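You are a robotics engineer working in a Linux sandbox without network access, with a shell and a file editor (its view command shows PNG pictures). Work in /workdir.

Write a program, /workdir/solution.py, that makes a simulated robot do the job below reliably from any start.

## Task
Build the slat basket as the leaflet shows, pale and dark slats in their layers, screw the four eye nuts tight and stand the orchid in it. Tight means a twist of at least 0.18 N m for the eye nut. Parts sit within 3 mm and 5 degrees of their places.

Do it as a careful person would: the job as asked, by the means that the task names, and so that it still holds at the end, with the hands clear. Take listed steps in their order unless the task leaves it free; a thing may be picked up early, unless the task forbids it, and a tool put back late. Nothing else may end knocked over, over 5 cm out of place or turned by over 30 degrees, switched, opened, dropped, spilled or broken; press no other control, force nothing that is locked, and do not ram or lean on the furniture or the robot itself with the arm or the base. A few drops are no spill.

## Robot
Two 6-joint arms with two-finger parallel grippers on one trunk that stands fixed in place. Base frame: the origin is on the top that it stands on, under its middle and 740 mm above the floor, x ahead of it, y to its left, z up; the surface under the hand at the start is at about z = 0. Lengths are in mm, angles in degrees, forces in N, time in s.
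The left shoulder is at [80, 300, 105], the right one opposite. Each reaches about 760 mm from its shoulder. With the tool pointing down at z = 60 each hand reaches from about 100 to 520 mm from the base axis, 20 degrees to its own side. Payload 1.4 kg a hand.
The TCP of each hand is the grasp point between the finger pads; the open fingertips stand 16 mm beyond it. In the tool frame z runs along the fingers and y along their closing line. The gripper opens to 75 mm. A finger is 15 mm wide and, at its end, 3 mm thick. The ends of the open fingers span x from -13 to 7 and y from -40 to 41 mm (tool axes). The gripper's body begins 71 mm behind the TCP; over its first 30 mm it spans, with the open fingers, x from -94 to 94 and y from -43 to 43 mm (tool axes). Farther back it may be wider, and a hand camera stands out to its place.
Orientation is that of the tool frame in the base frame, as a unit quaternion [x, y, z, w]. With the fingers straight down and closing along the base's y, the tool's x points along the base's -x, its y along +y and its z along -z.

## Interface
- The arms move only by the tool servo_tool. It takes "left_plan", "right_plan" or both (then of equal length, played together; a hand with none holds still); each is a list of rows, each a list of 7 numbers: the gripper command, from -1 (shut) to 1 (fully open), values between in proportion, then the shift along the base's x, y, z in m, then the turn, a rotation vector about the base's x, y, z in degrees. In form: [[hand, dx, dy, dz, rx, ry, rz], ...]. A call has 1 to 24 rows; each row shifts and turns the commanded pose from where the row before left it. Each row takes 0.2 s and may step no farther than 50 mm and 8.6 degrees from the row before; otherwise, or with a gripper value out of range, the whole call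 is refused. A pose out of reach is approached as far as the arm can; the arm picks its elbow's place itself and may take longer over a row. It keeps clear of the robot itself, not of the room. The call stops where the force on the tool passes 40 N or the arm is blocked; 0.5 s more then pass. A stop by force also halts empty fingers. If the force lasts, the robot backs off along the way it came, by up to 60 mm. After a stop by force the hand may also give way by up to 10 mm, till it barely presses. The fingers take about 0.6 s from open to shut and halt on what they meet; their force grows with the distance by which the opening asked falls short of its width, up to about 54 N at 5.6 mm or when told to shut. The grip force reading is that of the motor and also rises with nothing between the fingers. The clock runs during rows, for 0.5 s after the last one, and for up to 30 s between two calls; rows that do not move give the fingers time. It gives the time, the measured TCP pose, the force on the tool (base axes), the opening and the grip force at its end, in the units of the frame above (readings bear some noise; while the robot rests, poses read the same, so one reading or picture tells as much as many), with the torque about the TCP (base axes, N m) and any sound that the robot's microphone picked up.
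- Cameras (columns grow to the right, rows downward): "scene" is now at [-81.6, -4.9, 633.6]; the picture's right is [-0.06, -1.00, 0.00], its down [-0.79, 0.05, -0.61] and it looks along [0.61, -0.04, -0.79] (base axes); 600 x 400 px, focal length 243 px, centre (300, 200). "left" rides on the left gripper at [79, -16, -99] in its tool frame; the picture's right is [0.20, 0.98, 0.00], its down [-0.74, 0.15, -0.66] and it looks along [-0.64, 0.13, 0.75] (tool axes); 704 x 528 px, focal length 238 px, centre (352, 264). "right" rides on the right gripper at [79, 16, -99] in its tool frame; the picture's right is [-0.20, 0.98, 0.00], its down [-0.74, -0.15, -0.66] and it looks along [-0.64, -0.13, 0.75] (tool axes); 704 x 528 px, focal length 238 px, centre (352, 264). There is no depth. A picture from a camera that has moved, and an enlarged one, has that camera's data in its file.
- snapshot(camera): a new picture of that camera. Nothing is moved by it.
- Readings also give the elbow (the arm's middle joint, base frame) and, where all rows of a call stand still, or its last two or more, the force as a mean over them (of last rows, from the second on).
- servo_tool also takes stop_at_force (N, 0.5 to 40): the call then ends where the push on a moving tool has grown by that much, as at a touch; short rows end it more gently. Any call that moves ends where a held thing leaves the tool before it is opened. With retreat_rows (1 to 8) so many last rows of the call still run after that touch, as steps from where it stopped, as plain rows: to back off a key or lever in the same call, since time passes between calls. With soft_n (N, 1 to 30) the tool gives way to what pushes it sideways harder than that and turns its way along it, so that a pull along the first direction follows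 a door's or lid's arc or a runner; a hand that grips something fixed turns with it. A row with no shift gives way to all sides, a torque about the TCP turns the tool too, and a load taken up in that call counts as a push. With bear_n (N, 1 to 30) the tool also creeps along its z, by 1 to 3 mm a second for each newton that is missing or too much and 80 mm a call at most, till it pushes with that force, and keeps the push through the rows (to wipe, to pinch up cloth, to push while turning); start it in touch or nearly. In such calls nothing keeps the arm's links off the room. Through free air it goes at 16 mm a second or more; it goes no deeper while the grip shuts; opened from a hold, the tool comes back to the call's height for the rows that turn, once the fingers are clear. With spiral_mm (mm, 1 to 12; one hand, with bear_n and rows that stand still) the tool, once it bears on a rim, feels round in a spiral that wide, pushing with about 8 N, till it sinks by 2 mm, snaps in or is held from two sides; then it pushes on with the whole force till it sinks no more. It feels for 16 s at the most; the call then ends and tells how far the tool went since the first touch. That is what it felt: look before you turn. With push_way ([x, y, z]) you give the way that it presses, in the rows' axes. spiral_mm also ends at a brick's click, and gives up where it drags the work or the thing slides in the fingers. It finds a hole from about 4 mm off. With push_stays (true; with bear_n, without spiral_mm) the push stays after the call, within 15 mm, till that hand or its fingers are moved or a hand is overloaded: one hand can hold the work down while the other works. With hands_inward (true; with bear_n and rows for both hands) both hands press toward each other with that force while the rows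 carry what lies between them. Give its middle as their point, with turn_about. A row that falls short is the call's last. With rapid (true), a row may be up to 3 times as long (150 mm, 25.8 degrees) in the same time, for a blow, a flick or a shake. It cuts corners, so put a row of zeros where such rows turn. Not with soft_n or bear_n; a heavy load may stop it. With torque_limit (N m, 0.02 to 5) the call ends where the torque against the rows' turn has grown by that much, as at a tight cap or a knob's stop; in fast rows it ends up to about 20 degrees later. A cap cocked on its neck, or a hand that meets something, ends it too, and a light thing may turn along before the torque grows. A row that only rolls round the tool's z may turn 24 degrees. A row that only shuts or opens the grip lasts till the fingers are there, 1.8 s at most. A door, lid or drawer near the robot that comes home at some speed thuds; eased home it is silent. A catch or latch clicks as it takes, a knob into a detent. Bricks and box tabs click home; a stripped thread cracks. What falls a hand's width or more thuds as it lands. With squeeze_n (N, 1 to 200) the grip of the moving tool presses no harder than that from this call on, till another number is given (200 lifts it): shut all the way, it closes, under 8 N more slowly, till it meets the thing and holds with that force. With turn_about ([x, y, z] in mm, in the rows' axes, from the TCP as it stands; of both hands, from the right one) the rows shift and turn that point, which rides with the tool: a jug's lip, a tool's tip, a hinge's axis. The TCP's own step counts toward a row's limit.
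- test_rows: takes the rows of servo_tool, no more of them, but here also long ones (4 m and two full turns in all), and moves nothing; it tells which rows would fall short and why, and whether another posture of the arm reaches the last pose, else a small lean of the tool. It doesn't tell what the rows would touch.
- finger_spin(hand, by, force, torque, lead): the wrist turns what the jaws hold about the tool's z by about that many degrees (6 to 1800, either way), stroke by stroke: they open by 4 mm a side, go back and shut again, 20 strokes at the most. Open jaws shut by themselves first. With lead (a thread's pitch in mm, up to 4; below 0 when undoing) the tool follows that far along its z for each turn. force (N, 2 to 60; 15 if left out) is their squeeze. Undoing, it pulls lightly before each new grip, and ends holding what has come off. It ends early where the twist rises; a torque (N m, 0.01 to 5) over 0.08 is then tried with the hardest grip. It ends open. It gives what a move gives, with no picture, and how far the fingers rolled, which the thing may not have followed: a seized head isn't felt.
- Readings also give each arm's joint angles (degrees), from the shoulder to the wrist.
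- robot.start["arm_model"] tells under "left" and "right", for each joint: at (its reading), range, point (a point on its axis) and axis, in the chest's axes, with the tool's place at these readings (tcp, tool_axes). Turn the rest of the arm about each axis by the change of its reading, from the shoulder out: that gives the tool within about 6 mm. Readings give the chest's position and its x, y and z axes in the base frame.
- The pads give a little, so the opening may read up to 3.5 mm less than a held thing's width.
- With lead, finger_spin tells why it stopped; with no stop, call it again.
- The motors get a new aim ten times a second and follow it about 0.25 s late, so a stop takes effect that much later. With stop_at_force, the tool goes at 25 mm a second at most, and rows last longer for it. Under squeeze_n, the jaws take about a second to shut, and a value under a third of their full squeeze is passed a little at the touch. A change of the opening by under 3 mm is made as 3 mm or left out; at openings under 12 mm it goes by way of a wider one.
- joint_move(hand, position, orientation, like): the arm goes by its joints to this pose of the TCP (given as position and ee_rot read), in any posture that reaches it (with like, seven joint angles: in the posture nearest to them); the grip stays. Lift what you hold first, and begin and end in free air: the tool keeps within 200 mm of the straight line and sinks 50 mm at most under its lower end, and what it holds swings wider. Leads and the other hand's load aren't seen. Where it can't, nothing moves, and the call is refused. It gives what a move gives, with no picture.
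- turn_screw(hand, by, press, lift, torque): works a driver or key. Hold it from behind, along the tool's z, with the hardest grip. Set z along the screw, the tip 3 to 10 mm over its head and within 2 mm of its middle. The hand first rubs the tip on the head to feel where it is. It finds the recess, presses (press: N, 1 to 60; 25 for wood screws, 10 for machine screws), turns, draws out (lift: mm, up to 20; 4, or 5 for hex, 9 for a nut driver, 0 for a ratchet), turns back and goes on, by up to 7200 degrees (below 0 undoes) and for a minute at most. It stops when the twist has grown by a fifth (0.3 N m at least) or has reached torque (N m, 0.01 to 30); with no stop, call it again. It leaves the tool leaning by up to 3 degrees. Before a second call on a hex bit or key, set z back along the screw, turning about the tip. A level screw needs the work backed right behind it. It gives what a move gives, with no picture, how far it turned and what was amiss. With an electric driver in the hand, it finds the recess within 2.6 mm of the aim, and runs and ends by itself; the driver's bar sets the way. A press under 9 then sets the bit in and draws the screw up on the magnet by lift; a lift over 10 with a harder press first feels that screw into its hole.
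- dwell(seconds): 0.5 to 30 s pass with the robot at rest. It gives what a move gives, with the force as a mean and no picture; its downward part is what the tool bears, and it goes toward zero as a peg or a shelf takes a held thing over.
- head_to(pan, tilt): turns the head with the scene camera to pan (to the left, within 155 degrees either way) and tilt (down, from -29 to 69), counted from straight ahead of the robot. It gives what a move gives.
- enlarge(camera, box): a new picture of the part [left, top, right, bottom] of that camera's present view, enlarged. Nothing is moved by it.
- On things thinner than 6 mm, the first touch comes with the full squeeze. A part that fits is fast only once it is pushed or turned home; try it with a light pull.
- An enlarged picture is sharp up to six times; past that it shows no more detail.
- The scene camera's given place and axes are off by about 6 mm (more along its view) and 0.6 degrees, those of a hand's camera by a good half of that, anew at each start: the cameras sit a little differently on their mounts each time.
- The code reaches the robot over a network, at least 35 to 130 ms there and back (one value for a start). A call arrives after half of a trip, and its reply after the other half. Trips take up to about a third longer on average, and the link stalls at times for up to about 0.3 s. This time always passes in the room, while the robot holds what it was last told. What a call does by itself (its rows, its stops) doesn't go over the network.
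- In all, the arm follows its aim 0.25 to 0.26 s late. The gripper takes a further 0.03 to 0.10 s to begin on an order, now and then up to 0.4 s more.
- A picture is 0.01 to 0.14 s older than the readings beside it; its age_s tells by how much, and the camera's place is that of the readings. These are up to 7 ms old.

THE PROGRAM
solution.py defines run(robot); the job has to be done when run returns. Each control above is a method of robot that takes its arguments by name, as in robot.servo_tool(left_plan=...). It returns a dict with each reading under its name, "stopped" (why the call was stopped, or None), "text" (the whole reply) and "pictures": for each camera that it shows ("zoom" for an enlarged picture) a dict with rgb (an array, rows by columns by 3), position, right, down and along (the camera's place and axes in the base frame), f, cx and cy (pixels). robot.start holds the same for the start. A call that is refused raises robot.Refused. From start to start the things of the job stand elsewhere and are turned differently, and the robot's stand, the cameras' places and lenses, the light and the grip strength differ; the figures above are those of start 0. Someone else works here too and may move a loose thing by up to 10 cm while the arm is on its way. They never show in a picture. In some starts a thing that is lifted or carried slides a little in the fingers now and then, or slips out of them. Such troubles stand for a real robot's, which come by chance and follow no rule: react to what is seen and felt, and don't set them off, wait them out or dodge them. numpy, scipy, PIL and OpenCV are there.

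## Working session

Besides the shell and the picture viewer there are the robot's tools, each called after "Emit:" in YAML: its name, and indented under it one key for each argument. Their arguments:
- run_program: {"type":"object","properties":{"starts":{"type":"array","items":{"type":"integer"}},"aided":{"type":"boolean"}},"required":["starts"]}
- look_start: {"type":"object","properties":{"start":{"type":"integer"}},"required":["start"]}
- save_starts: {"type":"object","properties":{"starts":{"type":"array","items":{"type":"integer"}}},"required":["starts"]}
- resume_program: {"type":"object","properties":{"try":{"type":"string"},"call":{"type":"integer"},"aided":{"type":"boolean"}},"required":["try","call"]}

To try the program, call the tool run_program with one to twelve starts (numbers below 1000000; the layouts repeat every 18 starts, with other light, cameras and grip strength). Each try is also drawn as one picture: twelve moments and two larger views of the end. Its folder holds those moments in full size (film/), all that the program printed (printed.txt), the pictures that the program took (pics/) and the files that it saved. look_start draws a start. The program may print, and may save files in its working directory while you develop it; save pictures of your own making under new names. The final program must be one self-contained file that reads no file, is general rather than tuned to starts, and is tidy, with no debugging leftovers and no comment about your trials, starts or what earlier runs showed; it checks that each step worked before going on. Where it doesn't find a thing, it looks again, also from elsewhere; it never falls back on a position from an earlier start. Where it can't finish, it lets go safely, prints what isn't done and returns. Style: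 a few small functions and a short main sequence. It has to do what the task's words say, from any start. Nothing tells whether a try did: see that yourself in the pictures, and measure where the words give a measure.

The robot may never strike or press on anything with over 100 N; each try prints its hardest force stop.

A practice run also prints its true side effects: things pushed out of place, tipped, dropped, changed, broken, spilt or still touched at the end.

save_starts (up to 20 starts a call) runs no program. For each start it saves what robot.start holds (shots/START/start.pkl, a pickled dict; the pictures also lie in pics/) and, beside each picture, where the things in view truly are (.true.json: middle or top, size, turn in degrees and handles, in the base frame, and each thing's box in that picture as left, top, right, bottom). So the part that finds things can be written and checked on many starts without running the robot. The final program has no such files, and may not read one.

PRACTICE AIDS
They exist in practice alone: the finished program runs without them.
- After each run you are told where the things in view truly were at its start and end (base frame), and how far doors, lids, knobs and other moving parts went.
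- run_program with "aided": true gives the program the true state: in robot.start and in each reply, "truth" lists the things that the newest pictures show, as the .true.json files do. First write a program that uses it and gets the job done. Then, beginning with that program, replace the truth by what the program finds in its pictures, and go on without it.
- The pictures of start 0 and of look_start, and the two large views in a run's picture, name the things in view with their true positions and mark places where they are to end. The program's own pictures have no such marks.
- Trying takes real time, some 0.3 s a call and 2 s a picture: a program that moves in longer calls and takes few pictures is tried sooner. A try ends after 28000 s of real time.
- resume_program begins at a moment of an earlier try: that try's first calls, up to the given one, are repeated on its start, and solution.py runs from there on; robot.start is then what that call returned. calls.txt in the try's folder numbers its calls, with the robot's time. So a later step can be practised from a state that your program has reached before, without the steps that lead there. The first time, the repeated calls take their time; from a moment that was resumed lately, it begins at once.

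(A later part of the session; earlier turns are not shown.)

```bash
cd /workdir/dev; cat src/70_handling.py src/80_basket.py
```

```text
# ---------------------------------------------------------------- grips and where to use them

class Grip:
    """A way to hold a thing: the tool's pose in the thing's frame, the jaws' openings and what speaks against it.

    With a lean, the tool comes rolled a little about the thing, which squares up as the jaws shut.
    askew is the pose, off the one it settles in, in which the thing is let go.
    turns are those about the thing's z that leave it looking the same."""

    def __init__(self, tool, opening, width, cost, lean=0.0, askew=pose(), turns=(0, 180)):
        self.tool, self.opening, self.width, self.cost, self.askew = tool, opening, width, cost, askew
        self.coming = shift(z=abs(lean) * DEG * opening / 2) @ pose(rx(lean * DEG)) @ tool
        self.turns = [level(0, 0, 0, turn * DEG) for turn in turns]


def pinching(point, yaw, tilt):
    """The tool's pose with the fingertips' lowest edge at this point."""
    R = pointing(yaw, tilt)
    return pose(R, point - R @ [FINGER[0, 2 if tilt > 0 else 1], 0, TIP])


def slat_grips():
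    for along, tilt, lean, (height, opening, cost) in itertools.product(
            (0, -20, 20, -40, 40, -58, 58, -72, 76), (0, 8, 14, 20, 26, 32, 40), (0, -7, 7, -14, 14),
            ((-3.5, 36, 0), (-3.5, 28, 0.7), (2.5, 28, 3.5))):
        cost += (along / 40) ** 2 + abs(tilt - 20) / 15 + abs(lean) / 4
        yield Grip(pinching((along, 0, height), 0, tilt), opening, 17.2, cost, lean)


def righting_grips():
    """Across the ring of a lying nut, tilted so far that tilting as far the other way stands it nearly upright."""
    for tilt, back, way, (opening, cost) in itertools.product((45, 40), (45, 40), (1, -1), ((46, 0), (38, 1))):
        tool = inv(NUT.rest) @ level(0, 0, 0, (way < 0) * np.pi) @ pinching((way, 0, 1.0), 0, way * tilt)
        side, left_over = np.sign(tool[1, 2]), (102 - tilt - back) * DEG
        rim = shift(0, side * COLLAR, NUT_FOOT)
        yield Grip(tool, opening, 27.0, cost + (90 - tilt - back) / 4, askew=rim @ pose(rx(-side * left_over)) @ inv(rim))


def lying_nut_grips():
    """Across the ring, across the collar, or from the ring's top to the collar's foot."""
    ring = [((0, 0, 1), yaw, 0, 27.0, abs(yaw) / 30) for yaw in (0, -15, 15, -30, 30)]
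    collar = [((20, 0, 3), yaw, lean, 18.0, 1 + abs(yaw) / 15 + abs(lean) / 15)
              for yaw in (0, -12, 12) for lean in (0, -10, 10, -20, 20)]
    length = [((6, 0, 1), 90 + yaw, 0, 39.5, 2.5 + abs(yaw) / 15) for yaw in (0, -15, 15)]
    for (point, yaw, lean, width, cost), half, tilt, (room, more) in itertools.product(
            ring + collar + length, (0, 180), (10, 18, 25, 32, 40, 46), ((19, 0), (10, 1))):
        frame = level(*point, (yaw + half) * DEG) @ shift(z=6) @ pose(rx(lean * DEG)) @ shift(z=abs(lean) / 10 - 6)
        yield Grip(inv(NUT.rest) @ frame @ pinching((tilt / 8 - 5, 0, 0), 0, tilt), width + room, width, cost + more + tilt / 40)


def upright_nut_grips():
    """By the faces of the ring; a quarter turn on, the same grip takes the ring by its edges."""
    for tilt in (20, 24, 28, 32, 35):
        yield Grip(pinching((-2, 0, -6), 0, tilt), 22, 5.4, abs(tilt - 26) / 8)


def pot_grips():
    """With the fingers' ends on the pot's rim, which keeps the palm off the leaves."""
    for tilt in (22, 26, 30, 35, 42, 50, 57):
        tool = pose(pointing(0, tilt), (0, 0, POT_HEIGHT - 4)) @ shift(1, 0, -6)
        yield Grip(tool, 64, 50.5, abs(tilt - 30) / 15, turns=range(0, 360, 9))


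def cheapest_first(grips):
    return sorted(grips, key=lambda grip: grip.cost)


GRIPS = {**dict.fromkeys(SLATS.values(), cheapest_first(slat_grips())), NUT: cheapest_first(righting_grips()),
         UPRIGHT_NUT: cheapest_first(upright_nut_grips()), ORCHID: cheapest_first(pot_grips())}
RELAY_GRIPS = {**GRIPS, NUT: cheapest_first(lying_nut_grips())}


def strain(slack, ample, least):
    """A cost that grows as a margin shrinks from ample to the least that will do."""
    return np.inf if slack < least else 3 * max((ample - slack) / (ample - least), 0) ** 2


class Way:
    """How the hand comes to a spot: the thing's turn there, and the tool's poses at the way's top and at its end."""

    def __init__(self, cost=np.inf, turn=None, top=None, end=None):
        self.cost, self.turn, self.top, self.end = cost, turn, top, end


class Spot:
    """Where a thing lies or is to go. The hand comes in from rise above; the thing may be let go drop above it."""

    def __init__(self, kind, T, thing=None, rise=None, slant=None, drop=0, cost=0.0):
        self.kind, self.pose, self.thing, self.drop, self.cost = kind, T, thing, drop, cost
        self.rise = rise or (40.0 if kind.tone in SLATS else 60.0)
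        self.slant = (6.0 if kind is ORCHID else 0.6) if slant is None else slant
        self.known, self.solids = {}, {}

    def clearance(self, site, arm, T, opening):
        if arm not in self.solids:
            self.solids[arm] = site.obstacles(arm, self.thing, parked=True)
        return site.clearance(arm, arm.ik(T), opening, self.solids[arm])

    def ways(self, site, arm, grip):
        for turn in grip.turns:
            T = self.pose @ turn @ (grip.coming if self.thing else grip.askew @ grip.tool)
            top = shift(*self.rise * unit(AXES[2] - self.slant * T[:3, 2])) @ T
            q = arm.ik(T)
            cost = self.cost + strain(min(arm.leeway(q), arm.leeway(arm.ik(top))), 14, 2) + 0.1 * q[5] ** 2
            for drop in range(0, self.drop + 1, 5) if cost < np.inf else ():
                end = shift(z=drop) @ T
                gap = self.clearance(site, arm, end, grip.opening)
                if gap > 1.5:
                    gap = min(gap, self.clearance(site, arm, between(end, top, 0.5), grip.opening),
                              self.clearance(site, arm, top, OPEN if self.thing else grip.opening) - 3)
                    yield Way(cost + drop / 10 + strain(gap, 8, 1.5), turn, top, end)

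    def way(self, site, arm, grip):
        """The best way in with this grip. Where grips have failed, chance has a say, so that others get tried."""
        if (arm, grip) not in self.known:
            self.known[arm, grip] = min(self.ways(site, arm, grip), key=lambda way: way.cost, default=Way())
            if self.thing and self.thing.failures:
                self.known[arm, grip].cost += site.dice.uniform(0, 3)
        return self.known[arm, grip]


class Move:
    """A thing's passage in one grip from a source to a target, and the hand's ways to these."""

    def __init__(self, site, arm, grip, source, target):
        self.arm, self.grip, self.source, self.target = arm, grip, source, target
        self.take, self.give = source.way(site, arm, grip), target.way(site, arm, grip)
        self.cost = grip.cost + self.take.cost + self.give.cost


def best_move(site, grips, sources, targets, limit):
    """The cheapest way under this limit to take a thing from one of the sources to one of the targets, if any."""
    best = None
    for grip, arm, source, target in itertools.product(grips, site.arms, sources, targets):
        cost = grip.cost
        if cost >= limit:
            break
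        for spot in (source, target) if len(sources) < len(targets) else (target, source):
            near = cost + spot.cost < limit and np.linalg.norm(spot.pose[:2, 3] - arm.foot[:2]) < 720
            cost += spot.way(site, arm, grip).cost if near else np.inf
        if cost < limit:
            best, limit = Move(site, arm, grip, source, target), cost - 0.3
    return best


def free_spots(site, kind, yaws):
    """Clear places on the bench for a thing, those first that the builder reaches best."""
    arm, solids, spots = site.builder, site.obstacles(site.builder, parked=True), []
    for azimuth, radius, yaw in grid(range(-90, 91, 8), range(220, 441, 30), yaws):
        T = level(*arm.foot[:2], 0, azimuth * DEG) @ level(radius, 0, 0, yaw * DEG) @ kind.rest
        skin = apply(T, kind.skin[::len(kind.skin) // 60 + 1])
        gap = min(distances(solids, skin).min(), site.room_at(skin).min() - 40)
        if gap > 14 and skin[:, 0].min() > 70 and site.on_bench(skin):
            cost = abs(radius - 320) / 100 + abs(yaw) / 60 + abs(azimuth) / 100 + strain(gap, 35, 14) / 2
            spots.append(Spot(kind, T, cost=cost))
    return sorted(spots, key=lambda spot: spot.cost)


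def onward(spot):
    """A free spot as it will be with its thing on it."""
    return Spot(spot.kind, spot.pose, Thing(spot.kind, spot.pose))


def relay(site, kind, sources, targets, limit):
    """A move to a spot from where a target can be reached under the limit, or else to a handier spot."""
    first = None
    for yaws in ((0, -30, 30, -60, 60), (-100, 100, -140, 140, 180)):
        spots = free_spots(site, kind, yaws)
        for _ in range(12):
            move = best_move(site, RELAY_GRIPS[kind], sources, spots, 14)
            if not move:
                break
            if best_move(site, GRIPS[kind], [onward(move.target)], targets, limit):
                return move
            first = first or move
            spots.remove(move.target)
    return best_move(site, GRIPS[kind], sources, targets, 16) or first


def plan(site, kind, targets):
    """The next move that brings a thing of this kind to a target, or else to a spot from where that can be done."""
    things = sorted((t for t in site.things if t.kind is kind), key=lambda t: apart(t.pose, shift(*site.builder.foot)))
    sources = [Spot(kind, t.pose, t, cost=k / 10 + t.failures) for k, t in enumerate(things)]
    ideal = min((grip.cost + target.way(site, arm, grip).cost
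                 for grip in GRIPS[kind][:400] for arm in site.arms for target in targets[:8]), default=np.inf)
    if not sources or ideal == np.inf:
        raise Mishap(f"the {kind.name}'s place is out of reach" if sources else f"no {kind.name} was found")
    move = best_move(site, GRIPS[kind], sources, targets, ideal + 3) or relay(site, kind, sources, targets, ideal + 2.7)
    if not move:
        raise Mishap(f"no {kind.name} can be gripped")
    return move


# ---------------------------------------------------------------- picking up and putting down

def refresh(site, view, centre):
    """Bring the list of loose things up to date from a close view of the bench round this centre."""
    found, kept = merged(site.sightings(view, KINDS, centre, 170)), []
    say("  seen", [(t.kind.name[:4] + "^" * (t.kind is UPRIGHT_NUT), t.pose[:2, 3].round().tolist(), round(float(t.score), 2)) for t in found])  #DBG
    for old in site.things:
        same = [t for t in found if t.kind.name == old.kind.name and apart(t.pose, old.pose) < 22]
        for thing in same:
            thing.failures, thing.stays_free, thing.score = old.failures, old.stays_free, max(thing.score, old.score)
        if not same and not old.is_gone(view):
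            kept.append(old)
    site.list_things(found + kept)


def confirm(site, move):
    """Look at the thing from just above. Gives the move for what was seen, if it still holds."""
    arm, old, site.move = move.arm, move.source.thing, move
    park(site, site.other(arm))
    if arm.opening < OPEN:
        arm.set_jaws(OPEN)
    travel(site, arm, arm.ik(move.take.top))
    view = arm.look()
    refresh(site, view, old.pose[:2, 3])
    for thing in site.things:
        if thing is not old and thing.kind is old.kind and apart(thing.pose, old.pose) < 22:
            move = Move(site, arm, move.grip, Spot(thing.kind, thing.kind.closely(view, thing.pose), thing), move.target)
            say(" confirm", thing.score, move.source.pose[:3, 3] - old.pose[:3, 3], move.source.pose[2, 3], move.take.cost)  #DBG
            top, here = move.take.top, arm.where()
            if move.cost < np.inf and apart(top, here) < 25 and turned(top, here) < 25 * DEG:
                return move
            thing.pose, old = move.source.pose, thing
            break
    old.failures += 0.5
    return None


def measure_held(arm):
    """Find how the held thing sits in the hand."""
    kind, seat = arm.held
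    T = arm.where()
    fit = kind.in_hand(arm.look(apply(T @ seat, corners(kind.box)), 25), T @ seat)
    say(" held", round(fit.share, 2), fit.count, twist(inv(T @ seat) @ fit.pose) / [1, 1, 1, DEG, DEG, DEG])  #DBG
    if fit.share > 0.5:
        arm.held = kind, inv(T) @ fit.pose


def pick_up(site, move):
    """Take the thing and lift it. Tells whether it is in the hand."""
    arm, grip, thing, top, T = move.arm, move.grip, move.source.thing, move.take.top, move.take.end
    arm.set_jaws(grip.opening)
    arm.arrive(between(top, T, 0.55), 1.5, tries=3)
    arm.settle(T, 4.0, 1.8)
    off = arm.where()[:3, 3] - T[:3, 3]
    width = arm.set_jaws(0.0) if np.linalg.norm(off) < 4 else 0.0
    say(" pick", arm.hand, off, width)  #DBG
    if abs(width - grip.width) > 2.5:
        thing.failures += 1
        arm.set_jaws(grip.opening)
        arm.straight(top, 6.0)
        return False
    site.things.remove(thing)
    site.move, arm.held, arm.held_width = move, (thing.kind, inv(grip.tool)), width
    arm.follow([arm.ik(shift(z=8) @ T), arm.ik(top)], [3, 7])
    if thing.kind is not NUT:
        measure_held(arm)
    return True


def carry(site, move):
    """Take the held thing to the top of its way in, and see whether it has slid in the fingers."""
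    travel(site, move.arm, move.arm.ik(move.give.top))
    measure_held(move.arm)


def let_go(arm, opening, away):
    arm.held = None
    arm.set_jaws(opening)
    arm.straight(away, 7.0)


def put_down(site, move, spot, way):
    """Set the held thing down on a spot of the bench."""
    arm = move.arm
    T = way.end @ inv(move.grip.tool) @ inv(arm.held[1])
    travel(site, arm, arm.ik(way.top))
    arm.arrive(between(way.top, T, 0.6), 1.5, tries=2)
    arm.settle(T, 3.0, 1.8)
    site.things.append(Thing(spot.kind, spot.pose))
    let_go(arm, move.grip.opening, way.top)


def shift_aside(site, move):
    """Carry out a move to a spot of the bench, if the thing is where it was and can be gripped."""
    move = confirm(site, move)
    if move and pick_up(site, move):
        put_down(site, move, move.target, move.give)


def fetch(site, kind, targets):
    """Get a thing of this kind into a hand, in a grip that suits one of the targets; gives that move."""
    for _ in range(12):
        move = plan(site, kind, targets)
        say("move", kind.name, move.arm.hand, move.cost, move.source.pose[:2, 3], move.target.pose[:3, 3], twist(move.grip.tool)[[0, 2]], np.arccos(-move.take.end[2, 2]) / DEG, move.grip.width, move.target in targets)  #DBG
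        if move.target not in targets:
            shift_aside(site, move)
        elif (move := confirm(site, move)) and pick_up(site, move):
            return move
    raise Mishap(f"no {kind.name} could be fetched")


# ---------------------------------------------------------------- the slats

LAYERS = (PALE, PALE, DARK, DARK, PALE, PALE, DARK)
SEARCH = np.r_[np.zeros((2, 2)), grid((2.2, -2.2), [0]), grid([0], (2, -2)), grid((2.2, -2.2), (2, -2)), circle(4.5, 0, 8)[:, :2]]


def slat_places():
    """The slats' kinds and poses in the jig's frame, from the bottom up."""
    for layer, tone in enumerate(LAYERS):
        for side in (1, -1):
            yield SLATS[tone], level(0, 0, FLOOR_TOP + PITCH_OF_LAYERS * (layer - 0.5), -layer % 2 * np.pi / 2) @ shift(y=-side * ROD_PLACE)


def walled_in(site, thing):
    """Whether the finished basket would keep the hands off a thing."""
    later, spot = copy.copy(site), Spot(thing.kind, thing.pose, thing)
    later.built = [*slat_places(), *((UPRIGHT_NUT, shift(*rod) @ level(0, 0, 17, a)) for rod in RODS for a in (0, np.pi / 2))]
    later.things = []
    return not any(grip.cost + spot.way(later, arm, grip).cost < 5.5 for grip in RELAY_GRIPS[thing.kind] for arm in site.arms)


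def make_room(site):
    """Move out what the basket is going to wall in, as far as it can be gripped by now."""
    for thing in [t for t in site.things if apart(t.pose, site.jig) < 280 and t.failures < 4 and not t.stays_free]:
        thing = min(site.things, key=lambda t: apart(t.pose, thing.pose))
        thing.stays_free = not walled_in(site, thing)
        if not thing.stays_free:
            spots = (spot for spot in free_spots(site, thing.kind, range(-180, 180, 30))
                     if not walled_in(site, onward(spot).thing))
            move = best_move(site, RELAY_GRIPS[thing.kind], [Spot(thing.kind, thing.pose, thing)],
                             list(itertools.islice(spots, 300)), 7 + len(site.built))
            say("walled in", thing.kind.name, thing.pose[:2, 3], move and (move.arm.hand, move.cost, move.target.pose[:2, 3], move.grip.width))  #DBG
            if move:
                shift_aside(site, move)


def sight_basket(site, arm):
    """Where the basket stands for this arm in its present posture; it has some play in the jig."""
    view = arm.look()
    site.hide_robot(view, arm)
    if arm.held:
        view.hide(apply(arm.where() @ arm.held[1], corners(arm.held[0].box)), 3)
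    jig = Fit(view, site.jig, site.jig_edges, spread(4, 1.5), (6, 4, 3, 2))
    basket = Fit(view, jig.pose, site.basket_edges, spread([1.5, 1.5, 0.3], [0.1, 0.1, 0.6]), (4, 3, 2))
    say(" sight", jig.share, jig.count, twist(inv(site.jig) @ jig.pose) / [1, 1, 1, DEG, DEG, DEG], basket.share, basket.count, twist(inv(jig.pose) @ basket.pose) / [1, 1, 1, DEG, DEG, DEG])  #DBG
    return site.jig if jig.share < 0.5 else jig.pose if basket.share < 0.5 else basket.pose


def thread_slat(site, arm, place):
    """Bring the held slat's holes onto the rods. Gives the tool's pose for the slat in its place."""
    def tool(height):
        return sighted @ shift(z=height + SLAT[5] - place[2, 3]) @ inv(seat)

    seat, sighted = arm.held[1], sight_basket(site, arm) @ place
    arm.arrive(tool(ROD_TOP + 6), 2.0, apply(seat, HOLES), 2)
    for aside in SEARCH:
        seat, sighted = arm.held[1], sight_basket(site, arm) @ place @ shift(*aside)
        arm.arrive(tool(ROD_TOP + 5), 1.0, apply(seat, HOLES), 5)
        arm.straight(tool(ROD_TOP - 14), 1.5)
        lag = arm.where()[2, 3] - tool(ROD_TOP - 14)[2, 3]
        say(" probe", aside, lag, arm.value("contact_force"), (apply(arm.where() @ seat, HOLES) - apply(tool(ROD_TOP - 14) @ seat, HOLES)).ravel())  #DBG
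        measure_held(arm)
        if lag < 7.5 and turned(seat, arm.held[1]) < 4 * DEG:
            return tool(place[2, 3] - SLAT[5])
        arm.straight(tool(ROD_TOP + 9), 4.0)
        measure_held(arm)
    raise Mishap("a slat would not go onto the rods")


def lay_slat(site, kind, place):
    make_room(site)
    spot = Spot(kind, site.jig @ place, rise=ROD_TOP + SLAT[5] + 16 - place[2, 3], slant=0, drop=30)
    move = fetch(site, kind, [spot])
    arm, way = move.arm, move.give
    drop = way.end[2, 3] - (spot.pose @ way.turn @ move.grip.tool)[2, 3]
    carry(site, move)
    seated = shift(z=drop) @ thread_slat(site, arm, place @ way.turn)
    if seated[2, 3] < arm.where()[2, 3]:
        arm.straight(seated, 5.0, stop_at_force=20)
    say(" down", drop, arm.where()[:3, 3] - seated[:3, 3], arm.value("contact_force"))  #DBG
    if arm.where()[2, 3] > seated[2, 3] + 9:
        raise Mishap("a slat stuck on its way down the rods")
    site.built.append((kind, place))
    let_go(arm, move.grip.opening, shift(z=way.top[2, 3] - seated[2, 3]) @ seated)
```

```bash
cd /workdir/dev; cat src/82_nuts.py src/85_orchid.py src/90_main.py; cat off.py; cat mk.py go.py ed.py s.sh; cat devlib.py
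```

```text
# ---------------------------------------------------------------- the eye nuts

STROKE, PITCH, WIDE = 90.0, 1.0, 42.0  # degrees a stroke, mm a turn, and the opening that swings clear of the ring
RESISTS, TIGHT, AMPLY_TIGHT = 0.12, 0.32, 0.45  # N m beyond the reading of a free nut; the ring's edges slip at the last
FEELING = np.r_[np.zeros((1, 3)), circle(1.8, 0, 6), np.zeros((1, 3)), circle(3.4, 0, 10), circle(1.8, 0, 5), circle(5, 0, 14)]


class RodTop(Spot):
    """A nut's place on top of a rod, about which the hand has to swing to and fro."""

    def __init__(self, T):
        super().__init__(UPRIGHT_NUT, shift(*T[:3, 3]) @ UPRIGHT_NUT.rest)

    def ways(self, site, arm, grip):
        for aside in (0, -10, 10, -20, 20):
            turn = level(0, 0, 0, (azimuth_of(arm, self.pose[:3, 3]) + aside + STROKE / 2) * DEG)
            end = self.pose @ turn @ grip.tool
            swing = [self.pose @ turn @ level(0, 0, -10, -angle * DEG) @ grip.tool for angle in range(0, 101, 20)]
            cost = abs(aside) / 30 + strain(min(arm.leeway(arm.ik(T)) for T in (*swing, shift(z=20) @ end)), 14, 2)
            if cost < np.inf:
                cost += strain(min(self.clearance(site, arm, T, WIDE) for T in swing), 12, 3)
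                yield Way(cost, turn, shift(z=20) @ end, end)


def stand_nut(site, top):
    """Stand a lying nut up on a spot from where it can be taken to the top of this rod."""
    ideal = min(grip.cost + top.way(site, arm, grip).cost for grip in GRIPS[UPRIGHT_NUT] for arm in site.arms)
    spots = (spot for spot in free_spots(site, UPRIGHT_NUT, (-15, 15, -40, 40))
             if best_move(site, GRIPS[UPRIGHT_NUT], [onward(spot)], [top], ideal + 1.5))
    move = fetch(site, NUT, list(itertools.islice(spots, 40)))
    put_down(site, move, move.target, move.give)


def feel_onto(site, arm, rod, turn):
    """Touch the rod's tip with the held nut here and there, till it sinks over the tip. Gives the nut's pose then.

    The first touch is wide of the hole. Where the nut slides out between the fingers, later ones end higher."""
    def touch(aside):
        over = shift(*apply(sight_basket(site, arm), rod) + aside) @ UPRIGHT_NUT.rest @ turn @ inv(seat)
        arm.arrive(shift(z=6) @ over, 0.6, foot, 5)
        arm.straight(shift(z=-10) @ over, 1.5)
        arm.follow([arm.ik(over @ seat @ level(0, 0, -11, angle * DEG) @ inv(seat)) for angle in (4, -4, 0)], 10)
        say("  touch", aside, apply(arm.where(), foot) - apply(over, foot), arm.value("contact_force"))  #DBG
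        return apply(arm.where(), foot)[0, 2]

    seat = arm.held[1]
    foot = apply(seat, [[0, 0, NUT_FOOT]])
    on_tip = touch(apply(turn, [0, 5.5, 0]))
    for aside in FEELING:
        arm.straight(shift(z=14) @ arm.where(), 4.0)
        height = touch(apply(turn, aside))
        if 2.6 < on_tip - height < 5.2:
            measure_held(arm)
            return shift(*(arm.where() @ arm.held[1])[:3, 3]) @ turn
        on_tip = max(on_tip, height)
    raise Mishap("an eye nut would not go onto its rod")


class Wrench:
    """A hand that turns a nut clockwise by strokes. angle is the hand's within a stroke, total the nut's."""

    def __init__(self, arm, grip, start):
        self.arm, self.grip, self.start = arm, grip, start
        self.angle = self.total = 0.0
        self.quarters, self.idle, self.seated = 0, [], False

    def tool(self, angle, press=0.0):
        return self.start @ level(0, 0, -PITCH * self.total / 360 - press, -angle * DEG) @ self.grip.tool

    def swing(self, angle, press=0.0, **options):
        angles = np.linspace(self.angle, angle, int(abs(angle - self.angle) / 7.5) + 2)[1:]
        self.angle = angle
        joints = [self.arm.motor_joints(self.arm.ik(self.tool(each, press))) for each in angles]
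        return self.arm.play(joints + joints[-1:], **options)

    def reached(self):
        """The angle that the hand has really got to."""
        return -heading(inv(self.start) @ self.arm.where() @ inv(self.grip.tool)) / DEG

    def twist(self):
        return self.arm.value("ft_torque")[2] - np.median(self.idle or [0.07])

    def tighten(self):
        """Go on by small steps to the stroke's end, or till the nut is tight. Tells whether it is."""
        on_edges, twists = self.quarters % 2, [0.0, 0.0, 0.0]
        while np.mean(twists[-3:]) < (TIGHT if on_edges else AMPLY_TIGHT) and self.angle < STROKE + 8:
            self.swing(self.angle + 5)
            twists.append(self.twist())
            say("   step", self.angle, self.reached(), self.twist(), self.arm.value("contact_force"), self.arm.value("ft_torque"), float(self.arm.value("width")), self.arm.reply.get("sound"))  #DBG
            if on_edges and self.arm.value("width") < 25.8 and max(twists) > 2 * RESISTS:
                return True
        return np.mean(twists[-3:]) >= TIGHT

    def stroke(self):
        """Turn the nut as far as the hand goes; the first stroke presses it into the thread. Tells whether it is tight."""
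        begin, stop = self.angle, self.swing(STROKE, 4.0 * (self.quarters == 0), torque_limit=2 * RESISTS)
        say("  stroke", self.quarters, begin, self.reached(), self.arm.where()[:3, 3] - self.tool(self.reached())[:3, 3], self.arm.value("contact_force"), self.arm.value("ft_torque"), float(self.arm.value("width")), bool(stop))  #DBG
        self.seated = bool(stop) or self.twist() > RESISTS
        if stop:
            self.angle = self.reached()
        if not self.seated:
            self.idle.append(self.arm.value("ft_torque")[2])
        tight = self.seated and self.tighten()
        self.angle = self.reached()
        self.total += self.angle - begin
        return tight

    def regrip(self):
        """Let go, swing a quarter turn back and take hold again, by turns on the ring's edges and on its faces.

        A nut that resists has lagged behind the fingers."""
        self.arm.set_jaws(WIDE, rows=1)
        self.swing(self.angle - STROKE - 5 * self.seated)
        self.arm.make_up(0.4)
        self.quarters += 1
        if abs(self.arm.set_jaws(0.0, rows=1) - (5.4, 27.0)[self.quarters % 2]) > 3:
            raise Mishap("the hand lost its hold on an eye nut")

    def nut(self):
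        return self.tool(self.angle) @ inv(self.grip.tool) @ level(0, 0, 0, self.quarters * np.pi / 2)


def fit_nut(site, rod):
    top = RodTop(site.jig @ shift(*rod))
    if not any(thing.kind is UPRIGHT_NUT for thing in site.things):
        stand_nut(site, top)
    move = fetch(site, UPRIGHT_NUT, [top])
    arm = move.arm
    carry(site, move)
    wrench = Wrench(arm, move.grip, feel_onto(site, arm, rod, move.give.turn))
    arm.held = None
    while not wrench.stroke():
        if wrench.quarters > 40:
            raise Mishap("an eye nut does not come tight")
        wrench.regrip()
    say(" tight", wrench.total, wrench.twist())  #DBG
    site.built.append((UPRIGHT_NUT, inv(site.jig) @ wrench.nut()))
    arm.aim = arm.read()
    let_go(arm, WIDE, shift(z=35) @ wrench.tool(wrench.angle))


# ---------------------------------------------------------------- the orchid

def stand_orchid(site):
    def tool(height):
        return basket @ shift(z=FLOOR_TOP + height) @ way.turn @ inv(arm.held[1])

    move = fetch(site, ORCHID, [Spot(ORCHID, site.jig @ shift(z=FLOOR_TOP), rise=145, slant=0)])
    arm, way = move.arm, move.give
    carry(site, move)
    basket, foot = sight_basket(site, arm), apply(arm.held[1], [[0, 0, 0]])
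    arm.straight(tool(25), 8.0)
    basket = sight_basket(site, arm)
    arm.arrive(tool(4), 0.8, foot, 5)
    arm.straight(tool(-2), 1.5)
    say(" orchid", apply(inv(basket) @ arm.where(), foot), arm.value("contact_force"))  #DBG
    site.built.append((ORCHID, shift(z=FLOOR_TOP)))
    let_go(arm, OPEN, tool(10) @ shift(z=-75))


# ---------------------------------------------------------------- the job

def get_bearings(site):
    for arm in site.arms:
        park(site, site.other(arm))
        find_jig(site, arm)
        calibrate(site, arm)
    survey(site)


def back_off(site, arm):
    """Go straight up, with a thing in the hand till that is above the rods."""
    T = arm.where()
    lowest = apply(T @ arm.held[1], corners(arm.held[0].box))[:, 2].min() if arm.held else T[2, 3] - TIP
    over_jig = site.jig is not None and apart(T, shift(z=T[2, 3]) @ site.jig) < 170
    rise_by = (ROD_TOP + 45 if over_jig else 50) - lowest
    if rise_by > 0:
        arm.play(arm.paced(arm.line_to(shift(z=rise_by) @ T), 5.0))


def free_hands(site):
    """Back off, and put back what a hand still holds."""
    for arm in sorted(site.arms, key=lambda arm: not arm.held):
        if arm.has_lost_load():
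            arm.held = None
        if not arm.held and arm.opening == 0:
            arm.set_jaws(min(arm.value("width") + 14, OPEN))
        back_off(site, arm)
        if arm.held:
            put_down(site, site.move, site.move.source, site.move.take)


def recover(site, tried):
    """Free the hands, note the thing that gave trouble, and look over the bench where something is missing."""
    free_hands(site)
    for thing in site.things:
        thing.failures += bool(site.move) and apart(thing.pose, site.move.source.pose) < 25
    if site.bench.any() and (tried > 1 or len(site.things) < sum(map(site.unused, STOCK))):
        survey(site, site.dice.uniform(-10, 10))


def attempt(site, step, *args):
    """Do a step, and where it goes wrong, set things right and do it again."""
    done = len(site.built)
    for tried in range(6):
        try:
            if tried:
                recover(site, tried)
            return step(site, *args) if len(site.built) == done else None
        except (Mishap, site.robot.Refused) as mishap:
            trouble = mishap
            print(f"Trouble: {trouble}")
            say("TROUBLE", trouble, traceback.format_exc()); DEV.save(site, "trouble")  #DBG
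    raise Mishap(trouble)


def job():
    return [("raise the hands", raise_hands),
            ("look over the bench", get_bearings),
            *((f"lay slat {k + 1}", lay_slat, *slat) for k, slat in enumerate(slat_places())),
            *((f"screw on eye nut {k + 1}", fit_nut, rod) for k, rod in enumerate(RODS)),
            ("stand the orchid in the basket", stand_orchid)]


def stand_clear(site):
    free_hands(site)
    for arm in site.arms:
        park(site, arm)


def work(site, steps):
    try:
        while steps:
            attempt(site, *steps[0][1:])
            say("DONE", steps[0][0]); DEV.save(site, str(20 - len(steps)))  #DBG
            steps.pop(0)
    except Mishap as mishap:
        print(f"Gave up, as {mishap}. Not done: " + "; ".join(step[0] for step in steps))
    try:
        stand_clear(site)
    except (Mishap, site.robot.Refused) as mishap:
        print(f"The arms are not parked, as {mishap}")


def run(robot):
    robot = DEV.wrap(robot)  #DBG
    work(Site(robot), job())
"""offline helpers"""
import sys; sys.path.insert(0,'/workdir/dev')
import mk, glob, json, time
from PIL import Image
exec(mk.lib())
from data import log, pics
from mont import mont
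def R(run): return run if '_' in str(run) else os.path.basename(glob.glob(f'/workdir/runs/{int(run):03d}_*')[0])
def state(run,tag):
    fs=sorted(glob.glob(f'/workdir/runs/{run}/state_{tag}_*.pkl'),key=lambda f:int(f.split('_')[-1][:-4]))
    return DEV.load(None,fs[-1])
def each_view(run,ns=None):
    L=log(run);notes={n:kw for n,name,kw,r in L if name=='note:view'}
    for n,c,z,p,r in pics(run):
        if n in notes and (ns is None or n in ns):
            k=notes[n];p['rgb']=np.array(Image.open(p['file']).convert('RGB'));v=View(p,k['pose'],k['tint']);v.n=n;v.tool=k['tool'];v.hand=k['hand'];v.width=k['width']
            for hull in hand_hulls(k['width']): v.hide(apply(k['tool'],hull),k['margin'])
            yield v
def views(run,ns=None): return {v.n:v for v in each_view(run,ns)}
def survey_views(run):
    K=[kw for n,name,kw,r in log(run) if name in ('note:views','note:survey')];H={n:h for k in K for n,h in zip(k['ns'],k['hidden'])}
    for v in each_view(run,H):
        v.hidden=np.unpackbits(H[v.n]).reshape(v.hidden.shape);yield v
def truth(i):
    T={}
    for f in glob.glob(f'/workdir/shots/{i%18}/pics/*.true.json'):
        for t in json.load(open(f))['things']: T[(t['name'],tuple(t['centre']))]=t
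    return list(T.values())
def overlay(v,items=(),s=1,gamma=.75,hid=True):
    im=cv2.resize((255*(v.rgb/255)**gamma).astype(np.uint8),None,fx=s,fy=s,interpolation=cv2.INTER_CUBIC)
    if hid: cv2.drawContours(im,cv2.findContours(cv2.resize(v.hidden,None,fx=s,fy=s),cv2.RETR_LIST,cv2.CHAIN_APPROX_NONE)[0],-1,(0,200,255),1)
    for T,edges in items:
        X=inv(v.pose)@T;rims=edges(v,X)[0]
        for u,w in v.project(apply(X,rims[:,0])): cv2.circle(im,(int(((u+.5)*s-.5)*8),int(((w+.5)*s-.5)*8)),7,(255,0,255),-1,cv2.LINE_AA,3)
    return im
def mapimg(site,s=2):
    im=np.zeros(MAP_SIZE+(3,),np.uint8);im[site.seen>0]=(130,130,130);im[site.bare>0]=(100,120,100);im[site.bare>.3*site.seen]=(70,110,80);im[site.room[0]<0]=(200,60,60);im[site.room[1]<0]=(230,130,60)
    out=(site.walls-MAP[...,:2]@WALL_WAYS.T).min(-1)<0;im[out]=im[out]//2+np.array([0,0,100],np.uint8)
    im=cv2.resize(im,None,fx=s,fy=s,interpolation=cv2.INTER_NEAREST)
    col={'pale slat':(255,255,0),'dark slat':(255,120,0),'eye nut':(0,255,255),'orchid':(255,0,255)}
    def box(T,b,c): cv2.polylines(im,[cv2.convexHull((((apply(T,corners(b))[:,:2]-MAP_CORNER)/CELL+.5)*s)[:,::-1].astype(np.int32))],True,c,1)
    for t in site.things: box(t.pose,t.kind.box,col[t.kind.name])
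    box(site.jig,JIG_BOXES[0],(255,255,255))
    return np.ascontiguousarray(im[::-1,::-1])
def compare(site,i):
    out=[]
    for t in truth(i):
        c=[x for x in site.things if x.kind.name in t['name']]
        if not c: out.append(('MISS',t['name']));continue
        x=min(c,key=lambda x:np.linalg.norm(apply(x.pose,x.kind.box[:3])[:2]-t['centre'][:2]));out.append(np.linalg.norm(apply(x.pose,x.kind.box[:3])[:2]-t['centre'][:2]).round(1).item())
    return out
def drawnut(v,T,s=1,im=None):
    im=overlay(v,s=s) if im is None else im;ring=circle(1,0,48)[:,[0,2,1]]
    for P in (ring*14,ring*8,circle(9,-15,40),circle(9,-25,40)):
        cv2.polylines(im,[((v.spots(apply(T,P))+.5)*s*8-4).astype(np.int32)],True,(255,0,255),1,cv2.LINE_AA,3)
    return im
def state_before(run,n):
    fs=[f for f in glob.glob(f'/workdir/runs/{run}/state_*.pkl') if int(f.split('_')[-1][:-4])<=n]
    return DEV.load(None,max(fs,key=lambda f:int(f.split('_')[-1][:-4])))
def label(im,t): cv2.putText(im,str(t),(5,22),0,.7,(255,255,0),2); return im
import re
def said(run):
    for l in open(f'/workdir/runs/{run}/say.txt'):
        m=re.match(r'\[(\d+) \S+ \S+\] (.*)',l)
        if m: yield int(m[1]),m[2]
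def nums(s): return [float(x) for x in re.findall(r'-?\d+\.?\d*(?:e-?\d+)?',s)]
def vec(s): return [np.array(nums(x)) for x in re.findall(r'\[([^\[\]]*)\]',s)]
def carries(run):
    "per held slat: kind, nominal seat, measured seat, call of measure, [(call of sight, jig twist, basket twist)], probes, target"
    out=[];cur=None
    for n,l in said(run):
        if l.startswith('move'):
            mv=l;cur=None
        if l.startswith(' held') and 'slat' in mv and mv.endswith('True'):
            xz=vec(mv)[2]
            tilt=nums(mv.split(']')[-1])[0]
            g=min(GRIPS[SLATS[PALE]],key=lambda g:np.abs(g.tool[[0,2],3]-xz).sum()+.01*g.cost)
            cur=dict(kind=SLATS[PALE if 'pale' in mv else DARK],nominal=inv(g.tool),n=n,sights=[],probes=[],target=vec(mv)[1],hand=mv.split()[3],share=nums(l)[0])
            cur['seat']=cur['nominal']@(nudge(vec(l)[0]*[1,1,1,DEG,DEG,DEG]) if cur['share']>.4 else np.eye(4));out.append(cur)
        if cur and l.startswith(' sight'): cur['sights'].append((n,*[v*[1,1,1,DEG,DEG,DEG] for v in vec(l)]))
        if cur and l.startswith(' probe'): cur['probes'].append((n,vec(l)[0],nums(l.split(']')[1])[0]))
        if l.startswith((' down','TROUBLE')): cur=None
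    return out
"""mk.py [main.py | --final | --lib]: build solution.py"""
import sys,glob,re,os
here=os.path.dirname(os.path.abspath(__file__))
def source(with_main=True):
    return ''.join(open(f).read() for f in sorted(glob.glob(here+'/src/*.py')) if with_main or 'main' not in f)
def lib(): return source(False)+open(here+'/devlib.py').read()
if __name__=='__main__':
    a=sys.argv[1] if len(sys.argv)>1 else ''
    if a=='--final': s=''.join(l for l in source().splitlines(True) if not l.rstrip().endswith('#DBG'))
    else: s=source()+open(here+'/devlib.py').read()+(open(a).read() if a else '')
    compile(s,'solution.py','exec');open('/workdir/solution.py','w').write(s);print(len(s.splitlines()),'lines')
"""go.py STATE CALL < body : dev build that resumes from a saved state"""
import sys,glob,textwrap,mk,os
st=glob.glob(sys.argv[1]);assert len(st)==1,st;st=os.path.abspath(st[0]);n=int(sys.argv[2]) if len(sys.argv)>2 else int(st.split('_')[-1][:-4])
s=mk.source()+open(mk.here+'/devlib.py').read()+f'''
def run(robot):
    robot = DEV.wrap(robot); DEV.n = {n}; site = DEV.load(robot, {st!r}); L, R = site.arms
    try:
{textwrap.indent(sys.stdin.read(),8*' ')}
    except Exception:
        say(traceback.format_exc()); print(traceback.format_exc()[-400:])
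'''
compile(s,'solution.py','exec');open('/workdir/solution.py','w').write(s);print('resume at',n)
def sub(f,a,b):
    f='/workdir/dev/'+f; s=open(f).read(); assert s.count(a)==1,(f,a,s.count(a)); open(f,'w').write(s.replace(a,b))
def span(f,a,b,new):
    "replace from the start of a to the start of b (or the end)"
    f='/workdir/dev/'+f; s=open(f).read(); assert s.count(a)==1,(f,a,s.count(a)); i=s.index(a); j=s.index(b,i+1) if b else len(s); open(f,'w').write(s[:i]+new+s[j:])
#!/bin/bash
# s.sh RUN [pattern to drop]
cut -c1-${W:-200} /workdir/runs/$(printf %03d $((10#$1)))_start${S:-*}/say.txt | grep -Ev "${2:-arrive|settle| sight|stroke.*False}"


import pickle, time as _time, os, traceback
np.set_printoptions(precision=2, suppress=True, linewidth=200)
class Dev:
    """development recorder"""
    n = 0; pics = 0; t = 0.0; f = None
    def wrap(self, robot):
        self._r = robot; self.start = robot.start; self.Refused = robot.Refused
        self.f = open('log.pkl', 'wb'); self.put('start', {}, robot.start); self.out = open('say.txt', 'w'); self.t0 = _time.time()
        return self
    def put(self, name, kw, r):
        d = {k: v for k, v in r.items() if k != 'pictures'}
        d['pictures'] = {c: {k: v for k, v in p.items() if k != 'rgb'} for c, p in r.get('pictures', {}).items()}
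        self.t = r.get('time', self.t)
        if self.f: pickle.dump((self.n, name, kw, d), self.f); self.f.flush()
    def view(self, arm, view):
        view.n = self.n
        self.put('note:view', dict(hand=arm.hand, pose=view.pose, tool=arm.where(), tint=arm.tint, width=float(arm.value('width')), margin=arm.mask_margin), {})
    def note(self, name, **kw): self.put('note:' + name, kw, {})
    def tips(self, arm, bright, found):
        im = np.repeat(np.clip(bright, 0, 255)[..., None], 3, 2).astype(np.uint8)
        for p in found: cv2.circle(im, tuple(np.round(p).astype(int).tolist()), 2, (0, 0, 255), -1)
        cv2.imwrite(f'tips_{arm.hand}.jpg', im)
    def keep(self, name, views): self.note(name, ns=[v.n for v in views], hidden=[np.packbits(v.hidden) for v in views])
    def save(self, site, tag):
        nm = lambda k: 'upright' if k is UPRIGHT_NUT else k.name
        def thing(t): return (nm(t.kind), t.pose, t.score, t.failures)
        d = {k: v for k, v in site.__dict__.items() if k not in ('arms', 'calibration', 'things', 'built', 'dice', 'move', 'robot')}
        d['things'] = [thing(t) for t in site.things]; d['built'] = [(nm(k), T) for k, T in site.built]
        d['arms'] = [{k: (v if k != 'held' or v is None else (nm(v[0]), v[1])) for k, v in a.__dict__.items() if k != 'robot'} for a in site.arms]
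        for a in d['arms']: a['reply'] = {k: v for k, v in a['reply'].items() if k != 'pictures'}; a['picture'] = dict(a['picture'], rgb=a['picture']['rgb'].shape)
        d['jig'] = site.jig; d['sights'] = [(a.hand, *r) for a, *r in site.calibration.sights]
        import gzip; pickle.dump(d, gzip.open(f'state_{tag}_{self.n}.pkl', 'wb', 1)); say('saved', tag, self.n)
    def load(self, robot, path):
        import gzip; d = pickle.load(gzip.open(path, 'rb')); kinds = {k.name: k for k in (*SLATS.values(), NUT, ORCHID)}; kinds['upright'] = UPRIGHT_NUT
        site = Site.__new__(Site); site.arms = []; site.robot = robot; site.move = None
        for a in d.pop('arms'):
            arm = Arm.__new__(Arm); arm.__dict__.update(dict(sent=a['aim'], parked=PARKED, held_width=0.0), **a); arm.robot = robot; arm.picture['rgb'] = np.zeros(arm.picture['rgb'], np.uint8); site.arms.append(arm)
            if arm.held: arm.held = (kinds[arm.held[0]], arm.held[1])
        by = {a.hand: a for a in site.arms}
        site.calibration = Calibration(site.arms); site.calibration.jig = d.pop('jig'); site.calibration.sights = [(by[h], *r) for h, *r in d.pop('sights')]
        site.things = []
        for k, T, s, f in d.pop('things'): site.things.append(Thing(kinds[k], T, s)); site.things[-1].failures = f
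        site.built = [(kinds[k], T) for k, T in d.pop('built')]; site.dice = np.random.default_rng(1); site.__dict__.update(d)
        return site
    def __getattr__(self, name):
        if name.startswith('_') or name == 'out': raise AttributeError(name)
        fn = getattr(self._r, name)
        def call(**kw):
            self.n += 1
            r = fn(**kw); self.put(name, kw, r); return r
        return call
DEV = Dev()
def say(*a):
    s = ' '.join(str(round(float(x), 2)) if isinstance(x, (float, np.floating)) else str(x) for x in a)
    if hasattr(DEV, 'out'): print(f'[{DEV.n} {DEV.t:.0f}s {_time.time() - DEV.t0:.0f}r]', s, file=DEV.out, flush=True)
    else: print(s)
```

```bash
cd /workdir; ls runs | tail -15; ls runs/034_start26; cat runs/034_start26/printed.txt | head; for s in 25 26 27; do S=$s dev/s.sh 34 "cal|find_jig|arrive|settle|tips" | tail -22; done; ls /tmp/*.py | tail -20
```

```text
032_start21
032_start22
032_start23
032_start24
033_start19
034_start25
034_start26
034_start27
034_start28
034_start29
034_start30
034_start31
034_start32
034_start33
034_start34
calls.txt
film
film.png
log.pkl
pics
printed.txt
say.txt
solution.py
state_17_8.pkl
state_18_139.pkl
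state_19_238.pkl
tips_left.jpg
tips_right.jpg
[8 13s 7r] DONE raise the hands
[8 13s 7r] saved 17 8
[127 178s 262r] DONE look over the bench
[127 178s 263r] saved 18 127
[127 178s 264r] move orchid right 2.4 [ 358.06 -295.07] [384.12 192.04  35.8 ] [-5.58 71.43] 57.0 50.5 True
[131 191s 272r]   seen [('orch', [357.0, -292.0], 0.53)]
[131 191s 272r]  confirm 0.68 [-8.28  3.67  4.94] 5.12 0.0
[135 198s 275r]  pick right [0.39 0.25 1.43] 50.1
[137 201s 279r]  held 1.0 48 [ 2.95  1.38 -1.26  0.01  0.5   0.23]
[139 207s 284r]  held 0.9 48 [-0.3   0.2   0.09  0.26  0.33 -0.04]
[140 207s 286r]  sight 0.65 63 [-3.23  1.4  -2.02  0.93  0.31  0.69] 0.4 30 [-0.08 -0.21 -0.04 -0.    0.01  0.06]
[142 212s 291r]  sight 0.58 159 [-0.91  3.83 -2.38  0.68  0.27 -0.49] 0.59 92 [-0.24  0.2  -0.08 -0.02 -0.01  0.36]
[146 220s 296r]  orchid [[ 1.15  2.66 38.6 ]] [-0.2  0.2  0.9]
[148 225s 298r] DONE stand the orchid in the basket
[148 225s 298r] saved 19 148
[150 231s 300r] RSS 215
[195 300s 343r] move orchid right 0.33 [ 241.23 -665.73] [ 385.06 -104.95   35.8 ] [-4.26 73.34] 35.0 50.5 True
[197 305s 345r]   seen [('dark', [421.0, -572.0], 0.53), ('orch', [241.0, -666.0], 0.42)]
[197 305s 345r]  confirm 0.63 [-1.39  4.46  5.85] 6.35 0.0
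[203 315s 350r]  pick right [-0.15  0.4  -1.74] 46.8
[205 319s 351r] move orchid right 1.79 [ 240.8  -666.47] [ 385.06 -104.95   35.8 ] [-4.26 73.34] 35.0 50.5 True
[208 322s 353r]   seen [('orch', [246.0, -677.0], 0.63), ('dark', [436.0, -596.0], 0.38)]
[208 322s 354r]  confirm 0.63 [ 3.8  -5.99  5.49] 5.75 2.1
[213 331s 357r]  pick right [0.44 0.65 0.89] 0.0
[215 336s 360r] move orchid right 3.69 [ 246.22 -677.19] [ 278.81 -507.45    0.  ] [-3.17 74.19] 22.0 50.5 False
[218 343s 363r]   seen [('orch', [260.0, -709.0], 0.38)]
[218 343s 363r] move orchid right 0.81 [ 260.1  -709.09] [ 385.06 -104.95   35.8 ] [-4.76 72.79] 42.0 50.5 True
[220 348s 366r]   seen [('orch', [260.0, -709.0], 0.41)]
[220 348s 366r]  confirm 0.41 [0.02 5.34 5.1 ] 5.48 0.01
[224 358s 370r]  pick right [-0.26  1.04 -0.71] 50.5
[226 361s 372r]  held 1.0 48 [-1.74 -0.24  1.99 -0.9  -0.25  0.06]
[228 366s 377r]  held 1.0 48 [-0.16  0.03  0.3  -0.09 -0.29 -0.03]
[229 366s 377r]  sight 0.92 158 [-0.78  0.74  0.13  0.13 -0.25  0.09] 0.89 97 [ 0.   -0.07 -0.01 -0.01 -0.   -0.01]
[231 371s 381r]  sight 0.74 180 [-0.63  0.71  0.11  0.17 -0.07 -0.04] 0.63 101 [ 0.03 -0.   -0.09 -0.02 -0.01  0.01]
[236 380s 386r]  orchid [[ 4.32  1.91 40.41]] [-0.2  0.6  2.8]
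[238 385s 388r] DONE stand the orchid in the basket
[238 385s 388r] saved 19 238
[240 391s 390r] RSS 216
[8 13s 6r] DONE raise the hands
[8 13s 6r] saved 17 8
[139 207s 296r] DONE look over the bench
[139 207s 296r] saved 18 139
[139 207s 297r] move orchid right 0.06 [ 268.82 -559.69] [ 372.9  -103.55   35.8 ] [-3.87 73.7 ] 29.99 50.5 True
[143 221s 304r]   seen [('orch', [269.0, -564.0], 0.45)]
[143 221s 304r]  confirm 0.7 [-2.28 -1.3   5.42] 5.94 0.0
[147 229s 307r]  pick right [-0.81  0.28  1.51] 50.4
[149 232s 310r]  held 1.0 48 [-1.09  0.76  0.54 -0.27 -0.38  0.12]
[151 237s 314r]  held 0.98 48 [ 0.09  0.03 -0.17  0.1   0.23 -0.01]
[152 237s 315r]  sight 0.81 176 [-1.26  0.52  0.86  0.31 -0.19  0.2 ] 0.79 121 [-0.02 -0.01 -0.    0.    0.01 -0.07]
[154 242s 319r]  sight 0.78 189 [ 0.67  0.04  0.6   0.   -0.2  -0.02] 0.7 102 [-0.2  -0.36 -0.05 -0.06 -0.03 -0.25]
[157 248s 323r]  orchid [[ 3.98  3.03 40.88]] [0.9 0.8 4.5]
[159 253s 325r] DONE stand the orchid in the basket
[159 253s 325r] saved 19 159
[162 260s 328r] RSS 222
/tmp/a.py
/tmp/e.py
/tmp/f.py
/tmp/held.py
/tmp/held2.py
/tmp/held3.py
/tmp/lying.py
/tmp/main.py
/tmp/t.py
/tmp/tri.py
```

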